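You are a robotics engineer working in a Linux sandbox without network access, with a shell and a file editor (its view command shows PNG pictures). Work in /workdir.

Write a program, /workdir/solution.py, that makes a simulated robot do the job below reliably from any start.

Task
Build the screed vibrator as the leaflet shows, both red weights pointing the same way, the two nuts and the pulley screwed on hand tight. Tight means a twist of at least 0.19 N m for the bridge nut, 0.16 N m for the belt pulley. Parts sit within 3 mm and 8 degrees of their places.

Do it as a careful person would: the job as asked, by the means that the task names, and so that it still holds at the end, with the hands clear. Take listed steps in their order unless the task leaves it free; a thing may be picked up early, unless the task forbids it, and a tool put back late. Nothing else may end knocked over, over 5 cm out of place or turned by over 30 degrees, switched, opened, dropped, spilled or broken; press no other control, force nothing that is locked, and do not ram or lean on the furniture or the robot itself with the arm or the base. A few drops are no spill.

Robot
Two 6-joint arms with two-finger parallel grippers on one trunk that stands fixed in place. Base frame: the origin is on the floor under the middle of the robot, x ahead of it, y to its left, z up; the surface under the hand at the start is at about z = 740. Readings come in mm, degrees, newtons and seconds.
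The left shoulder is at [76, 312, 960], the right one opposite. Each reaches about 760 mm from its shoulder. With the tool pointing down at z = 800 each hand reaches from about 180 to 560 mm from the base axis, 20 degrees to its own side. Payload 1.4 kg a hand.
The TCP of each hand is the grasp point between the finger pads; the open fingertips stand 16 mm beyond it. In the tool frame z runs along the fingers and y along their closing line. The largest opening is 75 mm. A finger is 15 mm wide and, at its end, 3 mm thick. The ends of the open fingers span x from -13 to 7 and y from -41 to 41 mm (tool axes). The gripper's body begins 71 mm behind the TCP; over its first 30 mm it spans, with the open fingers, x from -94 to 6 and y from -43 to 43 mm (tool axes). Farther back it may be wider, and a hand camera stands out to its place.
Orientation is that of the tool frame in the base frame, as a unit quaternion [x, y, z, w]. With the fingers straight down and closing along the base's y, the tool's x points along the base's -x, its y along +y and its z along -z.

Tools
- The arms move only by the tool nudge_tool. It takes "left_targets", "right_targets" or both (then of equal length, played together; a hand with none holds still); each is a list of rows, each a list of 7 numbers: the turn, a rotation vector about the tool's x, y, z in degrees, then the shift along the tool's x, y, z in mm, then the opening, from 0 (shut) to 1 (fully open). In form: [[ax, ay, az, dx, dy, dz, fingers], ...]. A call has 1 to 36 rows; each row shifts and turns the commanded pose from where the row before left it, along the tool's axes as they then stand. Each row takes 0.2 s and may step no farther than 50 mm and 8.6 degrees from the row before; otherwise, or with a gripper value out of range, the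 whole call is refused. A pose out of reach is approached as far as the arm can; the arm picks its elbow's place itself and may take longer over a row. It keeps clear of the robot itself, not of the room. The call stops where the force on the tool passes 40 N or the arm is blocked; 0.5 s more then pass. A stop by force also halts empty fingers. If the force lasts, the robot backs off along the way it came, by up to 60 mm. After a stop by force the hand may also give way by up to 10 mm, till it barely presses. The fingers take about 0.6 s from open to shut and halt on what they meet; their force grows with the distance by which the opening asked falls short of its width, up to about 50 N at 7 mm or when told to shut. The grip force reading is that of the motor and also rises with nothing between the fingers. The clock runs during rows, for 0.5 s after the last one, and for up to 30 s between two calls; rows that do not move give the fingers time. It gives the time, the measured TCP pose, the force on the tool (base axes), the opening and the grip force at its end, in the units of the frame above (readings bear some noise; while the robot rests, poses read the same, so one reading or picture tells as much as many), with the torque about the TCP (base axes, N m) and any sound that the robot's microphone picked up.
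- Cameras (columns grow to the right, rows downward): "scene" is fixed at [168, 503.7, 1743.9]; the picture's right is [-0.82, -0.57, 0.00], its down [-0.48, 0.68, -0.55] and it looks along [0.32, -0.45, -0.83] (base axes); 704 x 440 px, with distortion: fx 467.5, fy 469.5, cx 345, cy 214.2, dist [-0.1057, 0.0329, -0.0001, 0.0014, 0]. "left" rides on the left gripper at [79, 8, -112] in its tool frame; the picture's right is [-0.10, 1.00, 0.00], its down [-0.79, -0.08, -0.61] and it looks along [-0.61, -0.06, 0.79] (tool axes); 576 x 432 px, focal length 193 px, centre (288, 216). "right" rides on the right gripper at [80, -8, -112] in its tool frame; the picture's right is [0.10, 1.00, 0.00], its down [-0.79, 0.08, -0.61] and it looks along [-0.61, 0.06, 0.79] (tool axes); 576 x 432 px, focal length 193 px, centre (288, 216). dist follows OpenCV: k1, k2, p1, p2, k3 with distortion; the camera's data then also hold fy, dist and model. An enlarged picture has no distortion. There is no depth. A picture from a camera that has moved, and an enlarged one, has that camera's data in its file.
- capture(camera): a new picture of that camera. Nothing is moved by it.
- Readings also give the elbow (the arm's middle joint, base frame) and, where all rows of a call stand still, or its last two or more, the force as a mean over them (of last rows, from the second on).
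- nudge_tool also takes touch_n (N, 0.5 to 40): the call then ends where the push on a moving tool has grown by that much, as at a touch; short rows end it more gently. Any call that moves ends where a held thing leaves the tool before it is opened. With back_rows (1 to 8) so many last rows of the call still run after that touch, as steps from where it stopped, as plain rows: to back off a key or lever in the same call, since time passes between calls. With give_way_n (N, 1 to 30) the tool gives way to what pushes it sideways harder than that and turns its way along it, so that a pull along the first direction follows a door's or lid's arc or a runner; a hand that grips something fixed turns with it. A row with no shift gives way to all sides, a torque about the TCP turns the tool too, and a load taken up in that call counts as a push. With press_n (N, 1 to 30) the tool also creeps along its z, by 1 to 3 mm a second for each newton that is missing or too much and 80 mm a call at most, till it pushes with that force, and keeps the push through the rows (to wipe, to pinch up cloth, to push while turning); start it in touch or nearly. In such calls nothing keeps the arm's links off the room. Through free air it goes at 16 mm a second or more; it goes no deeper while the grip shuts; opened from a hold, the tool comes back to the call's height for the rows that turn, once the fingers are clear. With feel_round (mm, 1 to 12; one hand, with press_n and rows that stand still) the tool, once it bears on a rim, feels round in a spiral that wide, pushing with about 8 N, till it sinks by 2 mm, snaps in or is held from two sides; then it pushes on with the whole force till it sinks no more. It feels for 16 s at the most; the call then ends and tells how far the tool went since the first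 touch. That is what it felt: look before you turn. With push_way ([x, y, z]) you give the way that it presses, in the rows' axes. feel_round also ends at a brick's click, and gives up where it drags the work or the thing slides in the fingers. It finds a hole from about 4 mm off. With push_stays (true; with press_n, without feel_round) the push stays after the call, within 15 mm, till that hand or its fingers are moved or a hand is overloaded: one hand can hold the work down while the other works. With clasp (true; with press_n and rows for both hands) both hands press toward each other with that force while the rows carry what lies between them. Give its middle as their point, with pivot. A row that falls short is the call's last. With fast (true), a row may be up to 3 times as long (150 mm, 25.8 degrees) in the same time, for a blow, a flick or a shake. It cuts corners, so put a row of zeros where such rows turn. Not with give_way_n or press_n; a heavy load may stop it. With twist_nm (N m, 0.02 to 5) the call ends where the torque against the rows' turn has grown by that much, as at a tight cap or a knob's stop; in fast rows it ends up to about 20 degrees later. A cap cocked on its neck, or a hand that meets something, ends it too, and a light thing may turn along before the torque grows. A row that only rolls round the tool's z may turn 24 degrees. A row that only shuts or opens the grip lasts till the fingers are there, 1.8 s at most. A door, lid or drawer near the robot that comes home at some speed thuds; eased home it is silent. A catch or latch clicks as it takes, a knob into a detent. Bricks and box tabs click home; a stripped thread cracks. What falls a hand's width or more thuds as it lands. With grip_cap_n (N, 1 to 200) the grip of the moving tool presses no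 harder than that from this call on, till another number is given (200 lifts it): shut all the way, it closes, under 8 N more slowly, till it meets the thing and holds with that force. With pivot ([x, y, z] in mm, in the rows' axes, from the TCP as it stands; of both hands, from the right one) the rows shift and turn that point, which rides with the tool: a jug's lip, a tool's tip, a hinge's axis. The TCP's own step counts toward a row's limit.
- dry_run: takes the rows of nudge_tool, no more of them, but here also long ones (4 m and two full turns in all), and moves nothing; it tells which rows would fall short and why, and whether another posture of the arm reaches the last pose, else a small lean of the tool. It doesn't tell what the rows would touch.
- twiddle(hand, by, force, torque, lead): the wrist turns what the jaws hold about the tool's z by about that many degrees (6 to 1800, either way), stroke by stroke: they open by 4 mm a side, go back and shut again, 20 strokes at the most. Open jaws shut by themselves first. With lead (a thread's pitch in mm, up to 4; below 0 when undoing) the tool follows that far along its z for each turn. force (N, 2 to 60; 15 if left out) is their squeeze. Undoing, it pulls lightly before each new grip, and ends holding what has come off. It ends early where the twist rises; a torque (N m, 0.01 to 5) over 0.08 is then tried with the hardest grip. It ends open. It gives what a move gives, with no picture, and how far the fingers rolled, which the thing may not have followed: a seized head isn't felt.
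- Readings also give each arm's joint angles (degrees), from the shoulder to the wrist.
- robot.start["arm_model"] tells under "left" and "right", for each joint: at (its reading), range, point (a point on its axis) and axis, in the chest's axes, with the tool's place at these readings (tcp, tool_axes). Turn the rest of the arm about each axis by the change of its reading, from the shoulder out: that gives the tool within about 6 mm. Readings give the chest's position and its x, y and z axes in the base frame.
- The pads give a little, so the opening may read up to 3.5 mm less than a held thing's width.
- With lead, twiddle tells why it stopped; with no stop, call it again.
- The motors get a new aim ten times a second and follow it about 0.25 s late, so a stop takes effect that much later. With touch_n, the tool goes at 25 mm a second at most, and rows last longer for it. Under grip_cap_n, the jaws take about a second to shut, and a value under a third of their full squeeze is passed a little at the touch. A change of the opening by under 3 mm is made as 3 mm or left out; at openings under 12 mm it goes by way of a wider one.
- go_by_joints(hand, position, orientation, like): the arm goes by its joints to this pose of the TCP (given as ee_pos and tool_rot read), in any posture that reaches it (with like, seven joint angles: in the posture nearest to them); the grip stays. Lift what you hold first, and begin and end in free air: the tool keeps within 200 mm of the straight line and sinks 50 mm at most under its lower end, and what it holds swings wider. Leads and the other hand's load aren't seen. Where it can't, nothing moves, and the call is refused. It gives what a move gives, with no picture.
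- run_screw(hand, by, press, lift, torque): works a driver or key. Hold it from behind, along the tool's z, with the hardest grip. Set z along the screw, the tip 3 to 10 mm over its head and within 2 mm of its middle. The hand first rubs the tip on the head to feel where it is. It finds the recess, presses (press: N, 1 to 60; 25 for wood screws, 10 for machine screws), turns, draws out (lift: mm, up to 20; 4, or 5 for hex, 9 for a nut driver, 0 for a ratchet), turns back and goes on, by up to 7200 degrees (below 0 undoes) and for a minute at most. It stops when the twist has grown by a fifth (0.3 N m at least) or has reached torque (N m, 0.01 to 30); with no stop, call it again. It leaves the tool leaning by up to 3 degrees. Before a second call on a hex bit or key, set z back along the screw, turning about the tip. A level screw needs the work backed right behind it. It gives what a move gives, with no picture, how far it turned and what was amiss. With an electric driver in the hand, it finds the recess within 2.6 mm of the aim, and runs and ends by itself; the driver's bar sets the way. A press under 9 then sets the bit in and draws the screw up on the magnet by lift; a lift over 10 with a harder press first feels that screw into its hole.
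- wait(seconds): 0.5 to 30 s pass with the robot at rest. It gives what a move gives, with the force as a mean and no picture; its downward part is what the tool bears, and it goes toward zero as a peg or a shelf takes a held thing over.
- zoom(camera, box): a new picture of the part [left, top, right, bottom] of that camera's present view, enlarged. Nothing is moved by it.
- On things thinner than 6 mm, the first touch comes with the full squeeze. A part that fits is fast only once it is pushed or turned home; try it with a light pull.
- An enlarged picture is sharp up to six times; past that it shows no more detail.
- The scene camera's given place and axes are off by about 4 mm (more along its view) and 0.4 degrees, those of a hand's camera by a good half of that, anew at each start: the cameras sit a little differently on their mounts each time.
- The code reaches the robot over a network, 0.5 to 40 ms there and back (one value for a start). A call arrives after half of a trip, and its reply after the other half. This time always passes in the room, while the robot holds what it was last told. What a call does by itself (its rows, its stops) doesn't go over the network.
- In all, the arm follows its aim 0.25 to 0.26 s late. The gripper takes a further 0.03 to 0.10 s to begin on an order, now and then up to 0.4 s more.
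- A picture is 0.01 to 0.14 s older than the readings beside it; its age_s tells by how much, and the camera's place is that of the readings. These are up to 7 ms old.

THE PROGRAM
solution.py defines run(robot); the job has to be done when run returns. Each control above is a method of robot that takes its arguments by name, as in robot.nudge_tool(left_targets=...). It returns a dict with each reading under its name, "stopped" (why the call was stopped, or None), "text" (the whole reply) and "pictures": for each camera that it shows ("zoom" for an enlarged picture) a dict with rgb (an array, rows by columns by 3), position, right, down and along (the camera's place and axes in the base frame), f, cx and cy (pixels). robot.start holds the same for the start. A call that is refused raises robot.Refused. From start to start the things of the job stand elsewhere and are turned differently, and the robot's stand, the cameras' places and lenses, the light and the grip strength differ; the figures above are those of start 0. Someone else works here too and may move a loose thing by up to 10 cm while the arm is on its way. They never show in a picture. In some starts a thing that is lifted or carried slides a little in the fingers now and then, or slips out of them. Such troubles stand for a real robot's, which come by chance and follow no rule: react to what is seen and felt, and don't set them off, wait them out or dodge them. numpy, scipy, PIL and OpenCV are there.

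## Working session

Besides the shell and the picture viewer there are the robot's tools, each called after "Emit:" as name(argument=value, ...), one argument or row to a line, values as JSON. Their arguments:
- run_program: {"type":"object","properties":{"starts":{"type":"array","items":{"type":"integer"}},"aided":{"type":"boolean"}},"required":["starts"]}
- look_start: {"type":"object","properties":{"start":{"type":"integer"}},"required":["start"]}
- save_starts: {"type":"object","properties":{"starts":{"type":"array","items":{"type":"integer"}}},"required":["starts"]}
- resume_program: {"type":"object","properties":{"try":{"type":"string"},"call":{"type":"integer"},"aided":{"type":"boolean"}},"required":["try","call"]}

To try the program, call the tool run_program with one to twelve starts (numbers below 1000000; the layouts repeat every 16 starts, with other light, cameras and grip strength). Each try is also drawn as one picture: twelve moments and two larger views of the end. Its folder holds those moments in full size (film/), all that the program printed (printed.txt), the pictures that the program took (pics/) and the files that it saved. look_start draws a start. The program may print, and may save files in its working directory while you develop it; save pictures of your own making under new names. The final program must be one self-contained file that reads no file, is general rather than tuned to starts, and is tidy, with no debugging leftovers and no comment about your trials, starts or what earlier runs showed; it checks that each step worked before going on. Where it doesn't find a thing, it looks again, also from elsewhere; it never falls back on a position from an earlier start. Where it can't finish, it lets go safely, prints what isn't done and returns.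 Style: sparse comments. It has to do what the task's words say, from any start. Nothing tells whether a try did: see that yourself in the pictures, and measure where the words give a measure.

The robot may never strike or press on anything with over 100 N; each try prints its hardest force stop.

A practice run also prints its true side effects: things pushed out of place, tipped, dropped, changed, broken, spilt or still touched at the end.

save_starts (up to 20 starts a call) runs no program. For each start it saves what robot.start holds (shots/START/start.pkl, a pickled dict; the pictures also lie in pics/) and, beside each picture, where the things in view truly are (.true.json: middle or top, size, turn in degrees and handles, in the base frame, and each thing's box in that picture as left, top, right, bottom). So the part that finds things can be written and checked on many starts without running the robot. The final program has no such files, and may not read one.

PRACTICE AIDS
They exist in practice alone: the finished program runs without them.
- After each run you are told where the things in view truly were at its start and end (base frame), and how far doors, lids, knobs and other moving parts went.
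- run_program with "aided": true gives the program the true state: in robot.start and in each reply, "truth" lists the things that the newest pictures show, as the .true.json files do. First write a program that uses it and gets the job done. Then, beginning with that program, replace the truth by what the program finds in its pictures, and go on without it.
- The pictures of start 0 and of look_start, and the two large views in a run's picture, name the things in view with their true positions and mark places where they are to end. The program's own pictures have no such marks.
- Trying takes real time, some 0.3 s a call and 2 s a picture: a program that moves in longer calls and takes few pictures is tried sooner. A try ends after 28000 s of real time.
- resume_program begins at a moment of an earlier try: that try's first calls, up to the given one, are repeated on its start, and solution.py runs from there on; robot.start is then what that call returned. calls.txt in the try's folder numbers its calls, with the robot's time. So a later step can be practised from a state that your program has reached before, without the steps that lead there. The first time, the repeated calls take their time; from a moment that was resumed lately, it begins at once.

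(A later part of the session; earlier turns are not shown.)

```bash
cd /workdir && cat src/i_job.py
```

```text
# ---------------------------------------------------------------- the assembly

WEIGHTS_YAW = 270    # heavy side toward the robot, where the hand has room between the posts
HOVER = 25.0


@dataclass(eq=False)
class Stage:
    """One step of the leaflet. Levels are those of the part's underside over the bench."""
    name: str
    kind: Kind
    level: float                # when it is home
    entry: float                # where it meets what it goes on
    rest: float                 # from where on it may be let go
    yaws: tuple = tuple(range(0, 360, 10))
    at: tuple = (0, 0)
    rides: bool = False         # on the shaft
    press: float = 12.0
    pitch: float = 0.0
    part: Part = None

    def rises(self, over=HOVER):
        """The heights over home through which the hand carries the part; bearings are pressed the last way."""
        return steps_to(self.entry + over - self.level, self.rest - 2 - self.level if self.kind is BEARING else 0)

    def allowance(self, presses):
        """How far short of home the part may be left after so many presses. The shaft has to carry the weights."""
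        if self.kind is BEARING and not presses:
            return -np.inf
        return {WEIGHT: 3.5, SPACER: 3.5, SHAFT: min(0.5 + 0.5 * presses, 2.3)}.get(self.kind, 2.3)


def leaflet():
    shaft_yaws = tuple(WEIGHTS_YAW + sixth + more for sixth in SIXTHS for more in (0, -6, 6))
    return [Stage("lower bearing", BEARING, SEAT_FLOOR, 24.7, 26, press=30),
            Stage("shaft", SHAFT, SHAFT_LEVEL, 30.8, 27, shaft_yaws, press=20),
            Stage("lower weight", WEIGHT, 37, SHAFT_TOP, 85, rides=True),
            Stage("spacer", SPACER, 55, SHAFT_TOP, 85, rides=True),
            Stage("upper weight", WEIGHT, 68, SHAFT_TOP, 85, rides=True),
            Stage("upper bearing", BEARING, 88.3, SHAFT_TOP, 107.5, rides=True, press=32),
            Stage("bridge", BRIDGE, 90.2, SHAFT_TOP, 103, (90, 270), press=20),
            *(Stage(f"{which} nut", NUT, 104.5, STUD_TOP, 117.9, at=at, pitch=2.0) for which, at in zip(("first", "second"), POSTS)),
            Stage("pulley", PULLEY, 109.5, SHAFT_TOP, 119, pitch=1.75)]


def reddish(rgb):
    r, g, b = cv2.GaussianBlur(rgb, (0, 0), 1).astype(float).transpose(2, 0, 1) + 4
    return (r > 1.8 * g) & (r > 1.8 * b)


class Assembly:
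    """Fits the parts one after the other and checks each of them."""

    def __init__(self, bench):
        self.bench, self.survey, self.stages = bench, Survey(bench), leaflet()
        self.handler = Handler(bench, self.survey)
        self.done = []

    def fitted(self, kind):
        return [stage.part for stage in self.stages if stage.kind is kind and stage.part and stage.part.state == "fitted"]

    def place(self, stage, like=None):
        """The pose of the part at home, turned like the given one."""
        if stage.rides:
            T = self.fitted(SHAFT)[0].pose @ shift(z=stage.level - SHAFT_LEVEL)
        else:
            T = self.bench.base.pose @ shift(*stage.at, stage.level)
        return T if like is None else T @ spin(bearing_of((inv(T) @ like)[:, 0]))

    def goals(self, stage):
        if stage.kind is not WEIGHT:
            return [self.place(stage) @ spin(yaw) for yaw in stage.yaws]
        below = [part for part in self.fitted(WEIGHT) if part is not stage.part]
        return [self.place(stage, below[0].pose)] if below else [self.place(stage) @ spin(yaw) for yaw in SIXTHS]

    def finishes(self, stage, planner):
        if stage.pitch:
            return planner.screwing(self.place(stage)[:3, 3], stage.rises())
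        return planner.finishes(self.goals(stage), stage.rises())

    # ---- measuring

    def sight_shaft(self, hand):
        """Measures how the shaft leans in its bearing, and while it is bare how it is turned."""
        bench, shaft = self.bench, self.fitted(SHAFT)[0]
        riders = [stage.part for stage in self.stages if stage.rides and stage.part and stage.part.state == "fitted"]
        stand = self.place(self.stages[1], shaft.pose)
        top = [stage for stage in self.done if stage.rides and stage.kind is BEARING]
        shape = SHAFT.shape[3:] + [Moved(body, shift(z=stage.level - SHAFT_LEVEL)) for stage in top for body in BEARING.shape]
        view = hand.look(apply(stand, (0, 0, 78)), 36)
        into, others = inv(hand.camera(view)), bench.screens(view, [shaft, *(stage.part for stage in top)])
        poses = [into @ stand @ about((0, 0, 6), rot(lean)) for lean in disc(6, 1.5)]
        moves = disc(1.5, 0.5) @ (into @ stand)[:3, :3].T
        fit = view.find(shape, poses, moves, 0.4, (2, 2, 0.1 if riders else 3, 0.5, 0.5, 0.5), others)
        if riders:
            fit = view.refine(shape, fit.pose, (6, 6, 0.1, 0.05, 0.05, 0.3), (3, 2, 1.5, 1, 1), others, prior=into @ stand)
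        else:
            fits = [view.refine(shape, fit.pose @ spin(yaw), (1, 1, 4, 0.3, 0.3, 0.3), (3, 2, 1.5, 1, 1), others) for yaw in range(-24, 31, 6)]
            fit = max(fits, key=lambda f: f.quality)
        E = inv(into @ stand) @ fit.pose  #DBG
        log("shaft", fit.quality, fit.seen, E[:3, 3], rotvec(E), "top", apply(E, (0, 0, 95))[:2], "yaw", bearing_of((inv(into @ bench.base.pose) @ fit.pose)[:, 0]))  #DBG
        keep("shaft", view, shape, fit.pose, others)  #DBG
        if fit.quality < 0.4 or fit.seen < 0.1:
            return False
        move = inv(into) @ fit.pose @ inv(shaft.pose)
        for part in (shaft, *riders):
            part.pose = move @ part.pose
        return True

    def gauge(self, hand, stage, span, aside=1.0):
        """How far a part is short of home, within a span over it and that far aside; None if it is not seen there."""
        part, kind = stage.part, stage.kind
        home = self.place(stage, part.pose)
        view = hand.look(apply(home, (*kind.middle, (kind.height + span) / 2)), max(kind.radius, (kind.height + span) / 2) + aside + 7)
        into, others = inv(hand.camera(view)), self.bench.screens(view, [part])
        guess, middle = into @ home @ shift(z=span / 2), (0, 0, kind.height / 2)
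        moves = disc(aside, 0.5, np.arange(-span / 2 - 2, span / 2 + 2, 0.6)) @ guess[:3, :3].T
        turns = range(-30, 30, 5) if kind.period in (60, 360) else (0,)
        fit = view.find(kind.shape, [guess @ spin(turn) for turn in turns], moves, 0.5, (1, 1, 4, 0.3, 0.3, 3), others)
        if fit.quality < 0.62:
            most = min(18, 600 / kind.bulk)
            poses = [guess @ about(middle, rot(lean)) for lean in most * disc(1, 1 / 3)]
            fit = max(fit, view.find(kind.shape, poses, moves, 0.5, (4, 4, 4, 1, 1, 3), others), key=lambda f: f.quality)
        E = inv(into @ home) @ fit.pose
        log("gauge", stage.name, fit.quality, fit.seen, E[:3, 3], rotvec(E))  #DBG
        keep("gauge", view, kind.shape, fit.pose, others)  #DBG
        if fit.quality < (0.41 if kind is WEIGHT else 0.49) + aside / 100:
            return None
        part.pose = home @ E
        return float(E[2, 3])

    def short_of_home(self, hand, stage):
        for _ in range(2):
            if (short := self.gauge(hand, stage, stage.rest - stage.level)) is not None:
                return short
            hand.slide(shift(z=4), 4)
            self.bench.orient(hand)
        stage.part.state = "lost"
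        raise Trouble(f"the {stage.name} is not seen at its place")

    def weights_yaw(self, hand):
        """Where the red weights point, from what shows of them under the bridge, and how well that agrees."""
        bench, weights = self.bench, self.fitted(WEIGHT)
        view = hand.look(apply(bench.base.pose, (0, 0, 62)), 68)
        base = inv(hand.camera(view)) @ bench.base.pose
        above = [(p.kind.shape, base @ inv(bench.base.pose) @ p.pose) for kind in (BRIDGE, NUT, PULLEY) for p in self.fitted(kind)]
        free = ~view.silhouette([*view.blockers, *above, ([body for body in BASE.shape if body.z1 > 30], base)], 2)
        red, levels = reddish(view.rgb) & free, [stage.level for stage in self.stages if stage.kind is WEIGHT]

        def agreement(yaw):
            mask = view.silhouette([(WEIGHT.shape, base @ shift(z=level) @ spin(yaw)) for level in levels]) & free
            return (mask & red).sum() / max(1, (mask | red).sum())

        yaw = max(range(0, 360, 3), key=agreement)
        log("weights", yaw, agreement(yaw), red.sum())  #DBG
        for part, level in zip(weights, levels):
            part.pose = bench.base.pose @ shift(z=level) @ spin(yaw)
        keep("weights", view, WEIGHT.shape, base @ shift(z=68) @ spin(yaw), above)  #DBG
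        return yaw, agreement(yaw)

    # ---- moving finely

    def aim(self, hand, goal, points, within, lead=None, tries=8):
        """Brings points of the tool to rest where the goal has them; gives the joints' lead that did it."""
        command = hand.joints_for(goal) + (hand.lead() if lead is None else lead)
        points = np.atleast_2d(points)
        for attempt in range(tries):
            if hand.swoop(command, 14):
                raise Trouble("the arm was stopped")
            self.bench.orient(hand)
            misses, turn = hand.error(goal, points)
            miss, worst = misses.mean(0), np.linalg.norm(misses[:, :2], axis=1).max()
            log("aim", miss, turn)  #DBG
            turn *= attempt < 2 or norm(turn) > 0.8 or worst > norm(miss[:2]) + 0.4
            gain = 1.0 if attempt < 2 or worst > 2 else 0.6
            move = shift(*(gain * miss)) @ about(apply(hand.pose(), points.mean(0)), rot(gain * turn))
            command = command + hand.joints_for(move @ hand.pose()) - hand.joints_for(hand.pose())
            if worst < within * (1 + 0.1 * attempt) and -6 < miss[2] < within + 1.3 and norm(turn) < 1.5 * within + 0.4:
                break
        if worst > 3:
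            raise Trouble("the hand does not come to rest at its aim")
        return command - hand.joints_for(goal)

    def offset(self, hand, goal):
        """Where the held part is in the axes of its goal."""
        return (inv(goal) @ hand.pose() @ hand.held.in_hand)[:3, 3]

    def line_up(self, hand, stage, goal):
        """Holds the part just over what it goes on; gives its goal as now measured."""
        part, bench = hand.held, self.bench
        holes = [(-POST_Y, 0, 0), (POST_Y, 0, 0)] if stage.kind is BRIDGE else [(0, 0, 0)]
        bench.orient(hand)
        self.handler.inspect(hand)
        if stage.rides:
            self.sight_shaft(hand)
            goal = min(self.goals(stage), key=lambda T: norm(rotvec(inv(goal) @ T))) if stage.kind is WEIGHT else self.place(stage, goal)
        for _ in range(3):
            if not stage.kind.period:
                part.in_hand = twin_near(part.kind, part.in_hand, inv(hand.pose()) @ goal)
            if Planner(bench, part, 2.5).placing(hand, inv(part.in_hand), [goal], stage.rises(10)) is None:
                raise Trouble(f"the {part.kind.name} cannot be fitted as it sits in the fingers")
            self.aim(hand, goal @ shift(z=stage.entry + 5 - stage.level) @ inv(part.in_hand), apply(part.in_hand, holes), 0.7)
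            if self.handler.inspect(hand) < 0.8:
                break
        return goal

    def sink(self, hand, stage, goal):
        """Lowers the held part, working it on where it catches; tells whether it can be let go there."""
        in_hand, guided = hand.held.in_hand, stage.rest - stage.level
        point, enough = in_hand[:3, 3], guided if stage.pitch or stage.kind is BEARING else 6 if stage.rides else 1.5
        twists = {WEIGHT: (4, -8, 13, -18, 24, -30), BRIDGE: (0.6, -1.2, 1.2)}.get(stage.kind, (3, -6, 6, -6, 6))
        moving, firm = True, 4
        for i, twist in enumerate((0, *twists)):
            if moving:
                hand.lower(point, -goal[:3, 2], self.offset(hand, goal)[2] + 3, 1.3)
            held = inv(goal) @ hand.pose() @ in_hand
            centred = goal @ shift(z=held[2, 3]) @ spin(bearing_of(held[:, 0])) @ inv(in_hand)
            if not twist or held[2, 3] < enough:
                hand.push(point, -3 * UP)
            elif held[2, 3] < guided + 1:
                firm = min(firm + (1.5 if stage.kind is BRIDGE else 5.5), stage.press + 6)
                hand.stir(hand.pose(), point, -firm * UP, 2, np.clip(twist, -4, 4))
            else:
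                hand.stir(centred, point, -4 * UP, min(1.5 + 1.5 * i, 6), twist)
            self.bench.orient(hand)
            offset = self.offset(hand, goal)
            log("sink", stage.name, twist, firm, held[:3, 3], offset, rotvec(inv(goal) @ hand.pose() @ in_hand))  #DBG
            if offset[2] < enough or offset[2] > stage.entry - stage.level - 1.5 > 20:
                break
            if moving := offset[2] < held[2, 3] - 2:
                hand.push(point, -0.5 * UP)
        if firm > 10:
            hand.push(point, -0.4 * firm * UP)
        return offset[2] < guided and (offset[2] < stage.entry - stage.level - 4 or norm(offset[:2]) < (2.5 if stage.pitch else 1.6))

    def put_on(self, stage):
        """Fetches the part and brings it onto its seat; it is still held then."""
        plan = self.handler.fetch(stage.kind.name, lambda planner: self.finishes(stage, planner))
        hand, goal = plan.hand, plan.goal
        stage.part, hand.fix = hand.held, np.eye(4)
        self.bench.travel(hand, hand.joints_for(goal @ shift(z=stage.rises()[-1]) @ inv(stage.part.in_hand)))
        for _ in range(3):
            goal = self.line_up(hand, stage, goal)
            if self.sink(hand, stage, goal):
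                return plan
            hand.push(stage.part.in_hand[:3, 3], 0 * UP)
            hand.lift(stage.rises()[-1] - self.offset(hand, goal)[2])
        raise Trouble(f"the {stage.name} does not go on")

    def back_off(self, hand):
        tips = apply(hand.pose(), PAD)
        hand.slide(shift(z=max(25, self.bench.height_to_clear(shift(*tips)))), 8)

    def hover(self, hand, T, jaws, rise):
        hand.fix, hand.jaws = np.eye(4), jaws
        self.bench.travel(hand, hand.joints_for(shift(z=rise) @ T))
        self.bench.orient(hand)

    def press(self, stage, force):
        """Presses a part home with the fingertips, toward its high side; gives the hand that did it, if there was room."""
        part = stage.part
        top, jaws = apply(part.pose, part.kind.height * UP), 0 if part.kind is SHAFT else PRESS_JAWS
        rise = max(25, self.bench.height_to_clear(shift(*top)))
        plan = Planner(self.bench, part).pressing(top, rise, force, jaws)
        if plan is None:
            return None
        hand, T, tip = plan.hand, plan.grip, lowest_tip(plan.grip[:3, :3]) * (1, 0, 1)
        way = -UP + (0.12 * self.fitted(WEIGHT)[0].pose[:3, 1] if stage.rides else 0)
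        if part.kind is BEARING:
            across = np.cross(T[:3, 1], UP)
            T = shift(*(np.clip(70 * (self.place(stage) - part.pose)[:3, 2] @ across, -3, 3) * across)) @ T
        self.hover(hand, T, jaws, rise)
        self.aim(hand, shift(z=7) @ T, tip, 1.0)
        hand.slide(shift(z=hand.error(T, tip)[0][2] - 1.5), 3)
        hand.stir(hand.pose(), tip, force * way, 4, rows=26)
        for share in (1, 0.4, 0):
            hand.push(tip, share * force * way)
            log("press", share * force, apply(inv(self.bench.base.pose) @ hand.pose(), tip), hand.force)  #DBG
        self.back_off(hand)
        return hand

    def right_shaft(self):
        """The weights tip the shaft in its bearing; the hand sets it upright by its end, so that the bridge drops home."""
        shaft, bench = self.fitted(SHAFT)[0], self.bench
        level = max(111, (inv(bench.base.pose) @ self.fitted(BRIDGE)[0].pose)[2, 3] + BRIDGE.height + 2)
        end, jaws = (level - SHAFT_LEVEL) * UP, 30
        plan = Planner(bench, shaft, 2).pressing(apply(shaft.pose, end), 30, 6, jaws)
        if plan is None or level > SHAFT_TOP - 3:
            return None
        hand, T = plan.hand, shift(*(3.5 * np.cross(UP, plan.grip[:3, 1]))) @ plan.grip
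        self.hover(hand, T, jaws, 30)
        self.aim(hand, shift(z=SHAFT_TOP + 2 - level) @ T, PAD, 1.5)
        self.sight_shaft(hand)
        hand.slide(shift(z=hand.error(T, PAD)[0][2]), 3)
        hand.rest()
        point = apply(inv(hand.pose()) @ shaft.pose, end) * (1, 0, 1)
        hand.set_jaws(0)
        home, target = self.place(self.stages[1]), hand.pose()
        for _ in range(8):
            hand.blend([hand.leaning(hand.joints_for(target), point, -6 * UP)] * 6)
            bench.orient(hand)
            miss = (apply(home, end) - apply(hand.pose(), point)) * (1, 1, 0)
            log("right shaft", miss, hand.opening, hand.force)  #DBG
            if norm(miss) < 0.6:
                break
            target = about(apply(home, 9 * UP), rot(np.degrees(np.cross(UP, miss)) / (end[2] - 9))) @ target
        hand.push(point, -1 * UP)
        hand.set_jaws(jaws)
        self.back_off(hand)
        return hand

    def watch(self, stage):
        """Brings a hand's camera to a part on the base."""
        point = self.place(stage)[:3, 3]
        for hand in sorted(self.bench.hands, key=lambda h: norm(shoulder(h.side) - point)):
            if (joints := self.bench.viewpoint(hand, point, 0, 15, 0, 130)) is not None:
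                self.hover(hand, hand.model(joints), FULL_OPENING, 0)
                return hand
        raise Trouble(f"the {stage.name} cannot be looked at")

    # ---- the steps

    def stack(self, stage):
        if stage.part and stage.part.state == "fitted":
            hand = self.watch(stage)
        else:
            hand = self.put_on(stage).hand
            self.handler.let_go(hand, "fitted")
            self.back_off(hand)
        presses = 0
        for attempt in range(7):
            self.bench.orient(hand)
            if stage.rides or stage.kind is BRIDGE:
                self.sight_shaft(hand)
            short = self.short_of_home(hand, stage)
            if short < stage.allowance(presses) and lean_of(inv(self.place(stage)) @ stage.part.pose) < 4:
                if stage.rides:
                    stage.part.pose = self.place(stage, stage.part.pose)
                return
            if stage.kind is BRIDGE and short > 3.5 and attempt % 3 < 2:
                hand = self.right_shaft()
            elif attempt < 6:
                hand, presses = self.press(stage, min(stage.press + 5 * presses, 33)), presses + 1
            if hand is None:
                break
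        if stage.kind not in (BEARING, SHAFT):
            stage.part.state, stage.part.perched = "loose", True
        raise Trouble(f"the {stage.name} does not go home")

    def fit_bridge(self, stage):
        self.stack(stage)
        for fixed in (self.stages[1], *(s for s in self.stages if s.rides), stage):
            fixed.part.pose = self.place(fixed, fixed.part.pose)
        self.bench.landmarks.append(stage.part)

    def turn_back(self, stage, plan):
        tool = self.place(stage, plan.goal) @ plan.grip
        angle = wrap(bearing_of(tool[:, 1]) - bearing_of(plan.hand.pose()[:, 1]) - 60) + 60
        plan.hand.turn(self.place(stage)[:3, 3], angle, rise=10)

    def regrip(self, stage, plan, lead):
        """Brings the open jaws to the beginning of the stroke; gives how far from home the part is, and the lead."""
        hand, part = plan.hand, stage.part
        self.turn_back(stage, plan)
        if lead is None:
            self.bench.orient(hand)
            self.gauge(hand, stage, stage.rest - stage.level)
        short = (inv(self.place(stage)) @ part.pose)[2, 3]
        goal = twin_near(stage.kind, self.place(stage, part.pose), plan.goal) @ plan.grip
        lead = self.aim(hand, shift(z=short + 1) @ goal, PAD, 1.6, lead, 5)
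        short = self.short_of_home(hand, stage)
        for _ in range(5):
            miss = hand.error(shift(z=max(short, 0)) @ goal, PAD)[0][2]
            if -1.5 < miss < 3:
                break
            log("finish", miss)  #DBG
            hand.slide(shift(z=miss), 3)
        return short, lead

    def stroke(self, stage, hand, angle, down=0.0, aside=0.0, **options):
        """Turns the part clockwise and lets go of it; gives how far the hand went, and whether the twist stopped it."""
        part, home = stage.part, self.place(stage)
        if not hand.held:
            hand.set_jaws(0)
            if not hand.grips(stage.kind):
                raise Trouble(f"the fingers missed the {stage.name}")
        if aside:
            ends = [about(home[:3, 3], rz(turn)) @ hand.pose() for turn in (0, -angle)]
            aside = max((aside, -aside), key=lambda force: min(
                joint_margin(hand.side, hand.leaning(hand.joints_for(T), PAD, force * T[:3, 1] - down * UP)) for T in ends))
            for share in (0.5, 1):
                hand.push(PAD, share * (aside * hand.pose()[:3, 1] - down * UP))
        start, pose = hand.heading(), hand.pose() @ part.in_hand if hand.held else part.pose
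        stopped = TWIST_STOP in hand.turn(home[:3, 3], -angle, -stage.pitch * angle / 360, down=down, aside=aside, **options)
        if stopped:
            hand.turn(home[:3, 3], -3, step=1.5)
        turned = wrap(start - hand.heading() - 60) + 60
        log("stroke", stage.name, angle, turned, bool(stopped), "torque", hand.torque[2] + np.cross((hand.pose() - home)[:3, 3], hand.force)[2] / 1000, hand.force, hand.opening)  #DBG
        if aside:
            hand.push(PAD, 0.4 * (aside * hand.pose()[:3, 1] - down * UP))
        if stopped or aside:
            hand.push(PAD, 0 * UP)
        short = max(0, (inv(home) @ pose)[2, 3] - stage.pitch * turned / 360)
        part.pose, part.state, hand.held = self.place(stage, pose @ spin(-turned)) @ shift(z=short), "fitted", None
        hand.set_jaws(screwing_jaws(stage.kind))
        return turned, stopped

    def start_thread(self, stage):
        if stage.part and stage.part.state == "fitted":
            plan = best_of(self.finishes(stage, Planner(self.bench, stage.part)))
            if plan is None:
                raise Trouble(f"there is no room to turn the {stage.name}")
            self.hover(plan.hand, plan.goal @ plan.grip, screwing_jaws(stage.kind), stage.rises()[-1])
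        else:
            plan = self.put_on(stage)
            self.stroke(stage, plan.hand, plan.stroke, down=2, twist_nm=0.35)
        return plan

    def screw_nut(self, stage):
        plan, lead, stops = self.start_thread(stage), None, 0
        for _ in range(int(3600 / plan.stroke)):
            short, lead = self.regrip(stage, plan, lead)
            angle = wrap(plan.hand.heading() - (bearing_of((plan.goal @ plan.grip)[:, 1]) - 90)) + plan.stroke
            turned, stopped = self.stroke(stage, plan.hand, angle, down=1, step=8 if short > 2.3 else 4, twist_nm=0.35)
            stops = stops + 1 if stopped else 0
            if stops > 1 and turned < 12 and short < min(0.6 + 0.4 * stops, 2.6):
                self.turn_back(stage, plan)
                return self.back_off(plan.hand)
        raise Trouble(f"the {stage.name} does not come tight")

    def screw_pulley(self, stage):
        """The shaft turns freely, so the last strokes brake it by bearing on it."""
        plan, lead = self.start_thread(stage), None
        hand, yaw, turned, braked, braking, tight = plan.hand, None, 0, 0, False, False
        for _ in range(int(4800 / plan.stroke)):
            short, lead = self.regrip(stage, plan, lead)
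            before, (yaw, agreement) = yaw, self.weights_yaw(hand)
            if tight and agreement < 0.85:
                yaw = before - turned
            lag = np.inf if before is None else abs(wrap(before - yaw - turned))
            follows = lag < (10 if braking else turned / 2)
            if braking:
                braked += max(0, turned - lag)
            tight = tight or follows and braked > 25 and short < 2.3
            braking = braking or follows
            to_go = (yaw - WEIGHTS_YAW + 7) % 360 - 7
            if tight and to_go < 5:
                return self.back_off(hand)
            if tight:
                turned, _ = self.stroke(stage, hand, min(to_go, plan.stroke), step=5)
            elif braking:
                turned, _ = self.stroke(stage, hand, 55, down=22, aside=20, step=4)
            else:
                turned, _ = self.stroke(stage, hand, plan.stroke, down=1)
        raise Trouble(f"the {stage.name} does not come tight")

    def search_place(self, stage, part):
        """A part that was lost over its place may have fallen onto it."""
        stage.part, part.pose = part, min(self.goals(stage), key=lambda T: norm(rotvec(inv(part.pose) @ T)))
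        for hand in self.survey.views_of(part):
            self.bench.orient(hand)
            if stage.rides:
                self.sight_shaft(hand)
            if (short := self.gauge(hand, stage, stage.entry - stage.level + 2, 9)) is not None:
                aside = norm((inv(self.place(stage)) @ part.pose)[:2, 3])
                part.perched = short > stage.rest - stage.level + 0.5 or aside > 3.5
                part.state = "loose" if part.perched else "fitted"

    def recover(self, stage):
        self.handler.free_hands()
        for part in self.bench.parts:
            if part.state == "lost" and part.kind.name in PARTS_LIST:
                self.survey.search_bench(part)
                if part.state == "lost" and part.kind is stage.kind and norm((part.pose - self.place(stage))[:2, 3]) < 40:
                    self.search_place(stage, part)
                self.survey.search_perches(part)
        if self.survey.missing():
            self.survey.everything()

    def build(self):
        for stage in self.stages[len(self.done):]:
            step = {BRIDGE: self.fit_bridge, NUT: self.screw_nut, PULLEY: self.screw_pulley}.get(stage.kind, self.stack)
            for attempt in range(10):
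                try:
                    if attempt:
                        self.recover(stage)
                    step(stage)
                    break
                except Trouble as trouble:
                    print(f"{stage.name}: {trouble}")
            else:
                raise Trouble(f"the {stage.name} could not be fitted")
            self.done.append(stage)
            checkpoint(self)  #DBG

    def leave(self):
        with suppress(Trouble):
            if any(hand.held for hand in self.bench.hands):
                self.handler.free_hands()
        for hand in self.bench.hands:
            with suppress(Trouble):
                self.bench.park(hand)


def run(robot):
    assembly = Assembly(Bench(robot))
    try:
        assembly.bench.get_bearings()
        assembly.survey.everything()
        assembly.build()
    except Trouble as trouble:
        print(f"Gave up: {trouble}. Not done:", ", ".join(s.name for s in assembly.stages if s not in assembly.done))
    assembly.leave()
```

```bash
cd /workdir && cat src/e_bench.py src/f_survey.py
```

```text
# ---------------------------------------------------------------- what is where

@dataclass(eq=False)
class Part:
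    kind: Kind
    pose: np.ndarray
    state: str = "loose"         # loose, held, fitted, lost or fixture
    grip: np.ndarray = None      # the tool's pose in its axes, as planned
    in_hand: np.ndarray = None   # its pose in the tool's axes, as measured
    quality: float = 1.0         # of the fit that identified it
    perched: bool = False        # lies on the base or on another thing, maybe aslant

    def middle(self):
        return apply(self.pose, (*self.kind.middle, self.kind.height / 2))

    def boxes(self):
        return [(self.pose @ T, half, radius) for T, half, radius in self.kind.boxes]


ROBOT_BOXES = [box(130, 402, 785, 880, at=(52, 0)), box(120, 402, 700, 785, at=(42, 0)), drum(45, 860, 1800),
               *(box(138, 36, 700, 900, 12, (52, 396 * s)) for s in (-1, 1)),
               *(drum(50, 860, 1010, (60, 300 * s)) for s in (-1, 1))]
ROUTES = (None, 999), (320, 999), (260, 999), (320, 25), (260, 25)    # reach to draw in to, and upright rise before that


def posture(side, swing, reach, height, tilt):
    """Joint angles with the TCP that far from the shoulder, at that height over the bench."""
    p = shoulder(side) * (1, 1, 0) + rz(swing) @ (reach, 0, NOMINAL_BENCH + height)
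    return inverse(side, frame(tool_axes(swing, tilt), p))


def yellow(rgb):
    r, g, b = cv2.GaussianBlur(rgb, (0, 0), 1).astype(float).transpose(2, 0, 1) + 1
    return (b < 0.3 * r) & (g > 0.6 * r) & (g < 0.95 * r) & (r > 70)


class Bench:
    """Knows the base, the parts and the obstacles, and moves the hands among them."""

    def __init__(self, robot):
        self.robot = robot
        self.hands = [Hand(robot, name) for name in SIDE]
        self.base, self.level = None, NOMINAL_BENCH
        self.parts, self.clutter, self.sightings = [], [], []
        self.landmarks = []   # fitted parts that have become one with the base
        self.ground = None    # lines around the bench top
        self.failures = []    # hand poses at which something went wrong

    def obstacles(self, without=(), snug=False):
        """All that the hand has to avoid; when snug, without the margin in front of the robot."""
        boxes = self.clutter + [(shift(x=-12 * snug) @ T, half, radius) for T, half, radius in ROBOT_BOXES]
        for part in [self.base, *self.parts]:
            if part and part.state not in ("held", "lost") and part not in without:
                boxes += part.boxes()
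        return Obstacles(boxes, self.level)

    def supports(self, points, margin):
        return (points[:, :2] @ self.ground[:, :2].T + self.ground[:, 2]).max(1) < -margin

    def grounded(self, pose):
        return shift(z=self.level - pose[2, 3]) @ pose

    def height_to_clear(self, pose):
        """How far a thing at this pose has to rise to be above the studs and the shaft, if it is on the base."""
        x, y, z = apply(inv(self.base.pose), pose[:3, 3])
        return SHAFT_TOP + 20 - z if abs(x) < 30 and abs(y) < 95 else 0.0

    def screens(self, view, without=()):
        """The things that may hide others in this view."""
        into = inv(view.hand.camera(view))
        return [(p.kind.shape, into @ p.pose) for p in [self.base, *self.parts]
                if p and p.state not in ("held", "lost") and p not in without and view.meets(apply(into, p.middle()), p.kind.bulk)]

    # ---- calibration

    def calibrate(self):
        """Fits the joint offsets and the base's pose to all sightings of the base."""
        yaw0, origin = bearing_of(self.base.pose[:, 0]), self.base.pose[:3, 3].copy()
        spread = np.tile([2.5] * 6 + [0.25] * 3 + [0.8] * 3, 2)

        def adopt(x):
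            self.base.pose, self.level = frame(rz(yaw0 + x[3]), origin + x[:3]), origin[2] + x[2]
            for hand, v in zip(self.hands, x[4:].reshape(2, 12)):
                hand.offsets, hand.flange, hand.fix = v[:6], frame(rot(v[6:9]), v[9:]), np.eye(4)

        def misses(x):
            adopt(x)
            out = [x[4:] / spread, [(self.level - NOMINAL_BENCH) / 4]]
            for hand, joints, seen in self.sightings:
                E = inv(self.base.pose) @ hand.model(joints) @ hand.eye @ seen
                out += [np.degrees([E[2, 1], E[0, 2], E[1, 0]]) / 0.2, E[:3, 3] / 1.2]
            return np.concatenate(out)

        x = np.r_[np.zeros(4), np.ravel([np.r_[h.offsets, rotvec(h.flange), h.flange[:3, 3]] for h in self.hands])]
        fit = least_squares(misses, x, loss="soft_l1", f_scale=2.0, max_nfev=25, ftol=1e-4, x_scale="jac")
        adopt(fit.x)
        log("cal", len(self.sightings), self.base.pose[:3, 3], bearing_of(self.base.pose[:, 0]), fit.fun[25:].std())  #DBG

    def spot_base(self):
        """The biggest yellow patch on the bench."""
        best, cell = (5000.0, None), 4.0
        x, y = np.meshgrid(np.arange(-100, 900, cell), np.arange(-900, 900, cell))
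        ground = np.dstack([x, y, np.full(x.shape, NOMINAL_BENCH + 12)])
        near = np.hypot(x - 60, abs(y) - 300) < 680
        for swing, tilt in ((-15, 28), (25, 28), (-15, 12), (25, 12), (60, 20)):
            for hand in self.hands:
                hand.swing([posture(hand.side, swing * hand.side, 290, 330, tilt)])
                view = hand.zoom(0, 0, 576)
                X = apply(inv(hand.camera(view)), ground)
                mask = (view.sample(view.pixels(X), yellow(view.rgb).astype(np.uint8)) > 0) & view.covers(X) & near
                mask = cv2.morphologyEx(mask.astype(np.uint8), cv2.MORPH_CLOSE, np.ones((5, 5)))
                count, labels = cv2.connectedComponents(mask)
                for label in range(1, count):
                    if (labels == label).sum() * cell ** 2 > best[0]:
                        best = (labels == label).sum() * cell ** 2, ground[labels == label].mean(0)
                self.park(hand)
            log("yellow", swing, tilt, best)  #DBG
            if best[0] > 14000:
                break
        if best[1] is None:
            raise Trouble("the base plate is not in sight")
        return best[1] * (1, 1, 0) + NOMINAL_BENCH * UP

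    def viewpoint(self, hand, point, turn, tilt, roll, height):
        """Joints that bring the point into the free part of the picture, or None."""
        radial = bearing_of(point - shoulder(hand.side))
        for more in range(0, 46, 5):
            R = tool_axes(radial + turn * (1 - more / 60), tilt + more) @ rx(roll)
            ray = R @ (-0.26, 0, 0.97)
            eye = R @ hand.eye[:3, 3]
            if ray[2] > -0.35:
                break
            T = frame(R, point - eye + ray * (height + eye[2]) / ray[2])
            far = norm((T[:3, 3] - shoulder(hand.side))[:2]) > 215
            if hand.margin(T) > 4 and far and Obstacles(ROBOT_BOXES, 0).clearance(apply(T, BODY_CLOUD)) > 30:
                return hand.joints_for(T)
        return None

    def sight_base(self, hand, radius, turns, lifts):
        view = hand.look(self.base.pose[:3, 3] + 35 * UP, 105 + radius / 2)
        guess = inv(hand.camera(view)) @ self.base.pose
        fit = view.locate(BASE, guess, radius, (6, 6, 10, 30, 30, 30), turns, lifts, cell=2.2, count=4)
        log("base", hand.name, fit.quality, fit.seen)  #DBG
        keep("base", view, BASE.shape, fit.pose)  #DBG
        if fit.quality < 0.58 or fit.seen < 0.5:
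            return False
        if not self.sightings:
            T = hand.camera(view) @ fit.pose
            if T[:2, 0] @ T[:2, 3] < 0:
                fit.pose, T = fit.pose @ spin(180), T @ spin(180)
            self.base.pose = frame(rz(bearing_of(T[:, 0])), T[:3, 3])
        self.sightings.append((hand, view.joints, fit.pose))
        self.calibrate()
        return True

    def get_bearings(self):
        for hand in self.hands:
            hand.set_jaws(FULL_OPENING)
        self.base = Part(BASE, shift(*self.spot_base()), "fixture")
        views = [(0, 15, 0, 210), (35, 15, 0, 190), (-35, 15, 0, 190), (0, -5, 0, 190), (0, 38, 0, 180),
                 (15, 20, 22, 230), (-15, 20, -22, 230), (0, 10, 0, 280)]
        for hand in sorted(self.hands, key=lambda h: norm(shoulder(h.side) - self.base.pose[:3, 3])):
            good, knows_fingers = 0, False
            for spec in views:
                joints = self.viewpoint(hand, self.base.pose[:3, 3], *spec)
                if joints is None:
                    continue
                hand.swing([joints])
                knows_fingers = knows_fingers or hand.find_fingers()
                turns = range(0, 180, 5) if not self.sightings else range(-8, 9, 4) if good < 2 else (-2, 2)
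                good += self.sight_base(hand, 90 if good == 0 else 35, turns, (-24, -12, 0, 12, 24) if good < 2 else (-8, 0, 8))
                if good == 7:
                    break
            self.park(hand)
        if len(self.sightings) < 3:
            raise Trouble("the base plate could not be measured")

    def orient(self, hand, share=0.1):
        """Corrects the hand's pose by a picture of the base, if that share of it is in view."""
        view = hand.look(self.base.pose[:3, 3] + 45 * UP, 105)
        fixture = replace(BASE, shape=BASE.shape + [Moved(body, inv(self.base.pose) @ part.pose)
                                                    for part in self.landmarks for body in part.kind.shape])
        others, spread = self.screens(view, [self.base, *self.landmarks]), (2, 2, 2, 6, 6, 6)
        guess, unfixed = (inv(fix @ hand.model(view.joints) @ hand.eye) @ self.base.pose for fix in (hand.fix, np.eye(4)))
        fit = view.refine(fixture.shape, guess, spread, others=others)
        for start in (guess, unfixed)[:1 + (norm((guess - unfixed)[:3, 3]) > 4)]:
            if fit.quality < 0.65:
                wider = view.locate(fixture, start, 15, spread, (-2, 0, 2), (-5, 0, 5), 1.5, others)
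                fit = wider if wider.quality > fit.quality + 0.03 else fit
        keep("orient", view, fixture.shape, fit.pose, others)  #DBG
        log("orient", fit.quality, fit.seen, (inv(guess) @ fit.pose)[:3, 3], rotvec(inv(guess) @ fit.pose))  #DBG
        correction = norm((fit.pose - guess)[:3, 3])
        if fit.quality < np.interp(correction, (4, 12), (0.5, 0.64)) or fit.seen < share:
            return False
        hand.fix = self.base.pose @ inv(hand.model(view.joints) @ hand.eye @ fit.pose)
        return True

    # ---- moving about

    def cloud(self, hand):
        points = gripper_cloud(hand.opening)
        return np.vstack([points, apply(hand.held.in_hand, hand.held.kind.surface)]) if hand.held else points

    def raised(self, hand, joints, rise, reach=np.inf):
        """The posture with the tool higher up and within a reach, drawn in or tilted as far as the joints need it."""
        T = forward(hand.side, joints)
        inward, least = -rz(joints[0])[:, 0], max(0, norm((T[:3, 3] - shoulder(hand.side))[:2]) - reach)
        for back in least + np.arange(0, 80, 5):
            q = inverse(hand.side, shift(*(rise * UP + back * inward)) @ T)
            if q[2] > 28:
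                break
        q[3] = min(q[3], 84)
        return q

    def travel(self, hand, joints):
        """Goes to a posture over the lowest route that is clear."""
        for other in self.hands:
            if other is not hand:
                self.park(other)
        self.route(hand, joints)

    def route(self, hand, joints):
        obstacles, cloud = self.obstacles(), self.cloud(hand)
        start = inverse(hand.side, hand.reading)

        def gap(q):
            points = apply(hand.model(q), cloud)
            return min(obstacles.clearance(points), points[:, 2].min() - self.level)

        def slack(waypoints):
            worst = np.inf
            for a, b in zip([start, *waypoints], waypoints):
                n = int(max(abs(b - a)[:3].max() / 2.5, abs(b - a).max() / 6)) + 1
                for i in range(1, n + 1):
                    q = a + (b - a) * i / n
                    room, wanted = gap(q), min(28, *(g - 2 + 0.5 * abs(q - end).max() for end, g in ends))
                    worst = min(worst, room - min(wanted, 18), (room - wanted) / 2)
                    if worst < best[0]:
                        return worst
            return worst

        ends, best = [(q, gap(q)) for q in (start, joints)], (-np.inf, None)
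        heights = [hand.model(q)[2, 3] - self.level for q in (start, joints)]
        for (reach, steep), level in product(ROUTES, (0, 90, 130, 175, 220, 270, 320)):
            rises = [(q, max(0, level - h)) for q, h in zip((start, joints), heights)]
            legs = [[self.raised(hand, q, min(rise, steep))] if rise > 5 else [] for q, rise in rises]
            inner = [self.raised(hand, q, rise, reach) for q, rise in rises if reach]
            waypoints = [*legs[0], *inner, *legs[1], joints]
            if all(joint_margin(hand.side, q) > 0 for q in inner):
                best = max(best, (slack(waypoints), waypoints), key=lambda b: b[0])
            if best[0] >= 0 or best[0] > -3 and level == 320:
                break
        if best[0] < -12:
            self.failures.append((hand, hand.model(joints)))
            raise Trouble("there is no clear way for the arm")
        load = hand.load() if hand.held else 0
        log("route", level, reach, best[0], "load", load)  #DBG
        if hand.swing([hand.leaning(q, PAD, load * UP) for q in best[1]]):
            raise Trouble("the arm was stopped on its way")

    def park(self, hand):
        if not hand.parked:
            joints = posture(hand.side, 75 * hand.side, 260, 320, 15)
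            self.route(hand, joints)
            hand.parked = True


# ---------------------------------------------------------------- finding the parts

CELL = 6.0
FARTHEST = 770.0


def round_kernel(size):
    return cv2.getStructuringElement(cv2.MORPH_ELLIPSE, (size, size))


class Colours:
    """Where a picture shows the wood of the bench, and how much redder than that it is."""

    def __init__(self, rgb):
        c = np.log(cv2.GaussianBlur(rgb, (0, 0), 1.0).astype(np.float32) + 6)
        red, blue, light = c[..., 0] - c[..., 1], c[..., 2] - c[..., 1], c[..., 1]
        likely = (red > 0.07) & (red < 0.5) & (blue < -0.22) & (blue > -0.75) & (light > 3.9)
        enough = likely.mean() > 0.04
        self.red, blue, light = (v - (np.median(v[likely]) if enough else 9) for v in (red, blue, light))
        woody = (abs(self.red) < 0.075) & (abs(blue) < 0.2) & (light > -0.6) & (light < 0.45)
        woody = cv2.morphologyEx(woody.astype(np.uint8), cv2.MORPH_OPEN, np.ones((3, 3)))
        _, labels, stats, _ = cv2.connectedComponentsWithStats(woody, connectivity=4)
        self.wood = (stats[:, cv2.CC_STAT_AREA] > 0.015 * woody.size)[labels] & (woody > 0)

    def suit(self, kind, mask):
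        filled = mask & ~self.wood
        if filled.sum() < (0.2 if kind.name in ("shaft", "block") else 0.35) * max(mask.sum(), 20):
            return False
        return ((self.red[filled] > 0.3).mean() > 0.45) == (kind is WEIGHT)


class Survey:
    """Finds the loose things and the clutter as what is not bare wood."""

    def __init__(self, bench):
        self.bench = bench
        self.grid = np.stack(np.meshgrid(np.arange(-250, 1000, CELL), np.arange(-1200, 1200, CELL), 0), -1)[:, :, 0]
        self.reach = np.hypot(self.grid[..., 0] - 60, abs(self.grid[..., 1]) - 300)
        self.seen, self.bare = (np.zeros(self.reach.shape, bool) for _ in range(2))

    def missing(self):
        there = [part.kind.name for part in self.bench.parts if part.state != "lost"]
        return [name for name, count in PARTS_LIST.items() if there.count(name) < count]

    def sweep(self, stations, bulk):
        bench = self.bench
        for hand, (swing, reach, height, tilt) in product(bench.hands, stations):
            joints = posture(hand.side, swing * hand.side, reach, height, tilt)
            useful = norm((shoulder(hand.side) + rz(joints[0]) @ (reach + 90, 0, 0) - bench.base.pose[:3, 3])[:2]) < 640
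            if useful and self.go(hand, joints):
                self.look_around(hand, bulk)

    def everything(self):
        for turn, bulk in ((0, 41), (18, 81), (-12, 61), (8, 101)):
            stations = [(swing + turn, *rest) for i, swing in enumerate((-38, 0, 38, 76))
                        for rest in ((260, 255, -3), (430, 275, 16))[::-1 if i % 2 else 1]]
            self.sweep(stations, bulk)
            self.map_clutter()
            if not self.missing():
                return
        raise Trouble("not found: " + ", ".join(self.missing()))

    def views_of(self, part):
        """Brings a hand over where a part was, from one side after the other, as long as the part is lost."""
        bench = self.bench
        place = np.array((*part.middle()[:2], bench.level))
        for spec in ((0, 10, 0, 190), (35, 10, 0, 230), (-35, 10, 0, 230), (0, 0, 0, 280)):
            for hand in sorted(bench.hands, key=lambda h: (h.parked, norm(shoulder(h.side) - place))):
                if part.state == "lost" and (joints := bench.viewpoint(hand, place, *spec)) is not None and self.go(hand, joints):
                    yield hand
                    break

    def search_bench(self, part):
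        for hand, bulk in zip(self.views_of(part), (61, 101, 81, 41)):
            self.look_around(hand, bulk)

    def search_perches(self, part):
        """Looks for a dropped part at any slant and height around where it fell."""
        bench, place = self.bench, np.array((*part.middle()[:2], self.bench.level))
        top = max(p.middle()[2] + p.kind.height / 2 for p in [bench.base, *bench.parts] if p.state != "lost") - bench.level
        for hand in self.views_of(part):
            bench.orient(hand, 0.4)
            view = hand.look(place + 20 * UP, 70 + part.kind.bulk)
            into, others, best = inv(hand.camera(view)), bench.screens(view), (0.0, None, None)
            background = Colours(view.rgb).wood | yellow(view.rgb)
            for kind in (SHAFT, LYING_SHAFT) if part.kind.name == "shaft" else (part.kind,):
                cell, middle = max(1.2, kind.bulk / 16), np.array((*kind.middle, kind.height / 2))
                spots = place + disc(75, cell, np.arange(4, top + 10, 15) + middle[2])
                for mate in bench.parts:
                    if mate.kind is kind and mate.state != "lost":
                        spots = spots[np.linalg.norm(spots - mate.middle(), axis=1) > kind.height]
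                poses = [into @ frame(rot(lean) @ rz(yaw), place) @ shift(*-middle)
                         for lean in disc(30, 15) for yaw in range(0, kind.period or 1, 10)]
                for T in view.scan(kind.shape, poses, (spots - place) @ into[:3, :3].T, cell * view.f / apply(into, place)[2], count=12):
                    fit = view.refine(kind.shape, T, (12, 12, 12, 8, 8, 8), (9, 7, 5, 4, 3, 2, 1.5, 1, 1), others)
                    if fit.seen > 0.45 and fit.quality - kind.sure > best[0] and background[view.silhouette([(kind.shape, fit.pose)])].mean() < 0.6:
                        best = fit.quality - kind.sure, kind, fit.pose
                    log("perch", kind.name, fit.quality, fit.seen, (inv(into) @ fit.pose)[:3, 3], lean_of(inv(into) @ fit.pose))  #DBG
                    keep("perch", view, kind.shape, fit.pose, others)  #DBG
            if best[1]:
                part.kind, part.pose, part.state, part.perched = best[1], inv(into) @ best[2], "loose", True

    def go(self, hand, joints):
        hand.fix, hand.jaws = np.eye(4), FULL_OPENING
        try:
            self.bench.travel(hand, joints)
        except Trouble:
            return False
        return True

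    def look_around(self, hand, bulk):
        view, bench = hand.zoom(108, 0, 360), self.bench
        camera, colours = hand.camera(view), Colours(view.rgb)
        fingers = view.silhouette(view.blockers, 4)
        X = apply(inv(camera), self.grid + bench.level * UP)
        uv = view.pixels(X)
        seen = view.covers(X) & (view.sample(uv, fingers.astype(np.uint8)) == 0) & (X[..., 2] < 800)
        self.seen |= seen
        self.bare |= seen & (view.sample(uv, colours.wood.astype(np.uint8)) > 0)
        for part in bench.parts:
            mask = view.silhouette([(part.kind.shape, inv(camera) @ part.pose)]) & ~fingers
            if part.state == "loose" and mask.sum() > 200 and colours.wood[mask].mean() > 0.9:
                part.state = "lost"
        tried = []
        while spots := [s for s in self.blobs(view, colours, fingers, bulk) if all(norm(s[0] - uv) > 8 for uv in tried)]:
            tried.append(spots[0][0])
            self.identify(hand, view, colours, *spots[0])
        keep_mask("around", view, colours, bench, tried)  #DBG

    def on_level(self, view, uv, height):
        camera = view.hand.camera(view)
        rays = np.c_[(np.atleast_2d(uv) - view.centre) / view.f, np.ones(np.size(uv) // 2)] @ camera[:3, :3].T
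        return camera[:3, 3] + rays * (self.bench.level + height - camera[2, 3]) / np.minimum(rays[:, 2:], -0.01)

    def blobs(self, view, colours, fingers, bulk):
        """Middle (pixel) and radius (mm) of the unexplained patches; what is narrower than bulk is split off big ones."""
        odd = (~colours.wood | fingers) & ~view.silhouette(self.bench.screens(view), 6)
        _, labels, stats, _ = cv2.connectedComponentsWithStats(odd.astype(np.uint8))
        big = (odd & (stats[:, cv2.CC_STAT_AREA] > 20000)[labels]).astype(np.uint8)
        odd &= ~fingers & (cv2.dilate(cv2.erode(big, round_kernel(bulk)), round_kernel(bulk + 12)) == 0)
        count, labels = cv2.connectedComponents(cv2.morphologyEx(odd.astype(np.uint8), cv2.MORPH_OPEN, np.ones((4, 4))))
        found, eye = [], view.hand.camera(view)[:3, 3]
        for label in range(1, count):
            uv = np.argwhere(labels == label)[:, ::-1].astype(float)
            ground = self.on_level(view, uv[::3], 10)[:, :2]
            middle = ground.mean(0)
            radius = np.linalg.norm(ground - middle, axis=1).max()
            inside = uv.min() > 2 and (view.size - uv.max(0)).min() > 3
            within = min(norm(middle - shoulder(side)[:2]) for side in (-1, 1)) < FARTHEST + radius
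            steep = norm(middle - eye[:2]) < 1.4 * (eye[2] - self.bench.level)
            if len(uv) > 50 and 8 < radius < 150 and inside and within and steep:
                found.append((len(uv), uv.mean(0), radius))
        return [hit[1:] for hit in sorted(found, key=lambda hit: -hit[0])]

    def identify(self, hand, wide, colours, uv, radius):
        bench = self.bench
        view = hand.look(self.on_level(wide, uv, 10)[0], max(radius + 22, 70))
        into, others, best = inv(hand.camera(view)), bench.screens(view), (0.0, None, None)
        dropped = [kind for kind in ON_RIM if any(p.state == "lost" and p.kind.name == kind.name for p in bench.parts)]
        for kind in (BEARING, SHAFT, LYING_SHAFT, WEIGHT, SPACER, BRIDGE, NUT, PULLEY, BLOCK, *dropped):
            if radius < 0.25 * kind.radius:
                continue
            spot = self.on_level(wide, uv, kind.height * 0.6)[0] * (1, 1, 0) + bench.level * UP
            slack = min(radius, 50) + 0.3 * max(kind.radius, kind.height)
            turns = np.arange(0, kind.period or 1, min(10, 300 / kind.radius))
            fit = view.locate(kind, into @ shift(*spot) @ inv(shift(*kind.middle)), slack, (0.8, 0.8, 8, 12, 12, 4), turns,
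                              (-4, 4), max(1.0, slack / 35), others)
            if fit.quality > best[0] and fit.seen > 0.5 and colours.suit(kind, wide.silhouette([(kind.shape, fit.pose)])):
                best = fit.quality, kind, fit.pose
            log("   try", kind.name, fit.quality, fit.seen)  #DBG
        quality, kind, pose = best
        log("blob", self.on_level(wide, uv, 10)[0], radius, kind and kind.name, quality)  #DBG
        if kind: keep("blob", view, kind.shape, pose, others)  #DBG
        if kind and quality > kind.sure:
            self.enter(Part(kind, bench.grounded(upright(inv(into) @ pose)), quality=quality))

    def enter(self, new):
        """Takes a sighting for the part that it most likely is, else for a new one."""
        def away(part):
            return norm((part.middle() - new.middle())[:2])

        for part in self.bench.parts:
            if part.state == "loose" and part.kind.name != new.kind.name and away(part) < 24:
                if part.quality > new.quality:
                    return
                part.state = "lost"
        mates = [part for part in self.bench.parts if part.kind.name == new.kind.name]
        loose = [part for part in mates if part.state == "loose"]
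        choice = [part for part in loose if away(part) < 35] or [part for part in mates if part.state == "lost"]
        if not choice and len(mates) < PARTS_LIST.get(new.kind.name, 1):
            self.bench.parts.append(new)
        elif choice := choice or [part for part in loose if part.quality < new.quality - 0.15]:
            part = min(choice, key=away)
            part.kind, part.pose, part.state, part.quality, part.perched = new.kind, new.pose, "loose", new.quality, False

    def map_clutter(self):
        """What hides the bench from every side counts as a tall obstacle."""
        bench = self.bench
        _, labels, stats, _ = cv2.connectedComponentsWithStats(self.bare.astype(np.uint8))
        top = labels == 1 + stats[1:, cv2.CC_STAT_AREA].argmax()
        bench.ground, bench.clutter = ConvexHull(self.grid[top][:, :2]).equations, []
        hidden = self.seen & ~self.bare & (self.reach < FARTHEST + 100) & (self.reach > 300)
        hidden[hidden] = bench.supports(self.grid[hidden], 0)
        hidden[hidden] = bench.obstacles().gaps(self.grid[hidden] + (bench.level + 5) * UP).min(0) > 12
        count, labels, stats, _ = cv2.connectedComponentsWithStats(cv2.erode(hidden.astype(np.uint8), np.ones((3, 3))))
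        for label in range(1, count):
            if stats[label, cv2.CC_STAT_AREA] * CELL ** 2 > 2500:
                cells = self.grid[labels == label][:, :2]
                rows = cells[:, 1] // (3 * CELL)
                for strip in (cells[rows == row] for row in np.unique(rows)):
                    half = np.ptp(strip, axis=0) / 2 + 1.5 * CELL
                    bench.clutter.append(box(*half, bench.level, bench.level + 265, CELL, (strip.min(0) + strip.max(0)) / 2))
        log("clutter", len(bench.clutter))  #DBG
```

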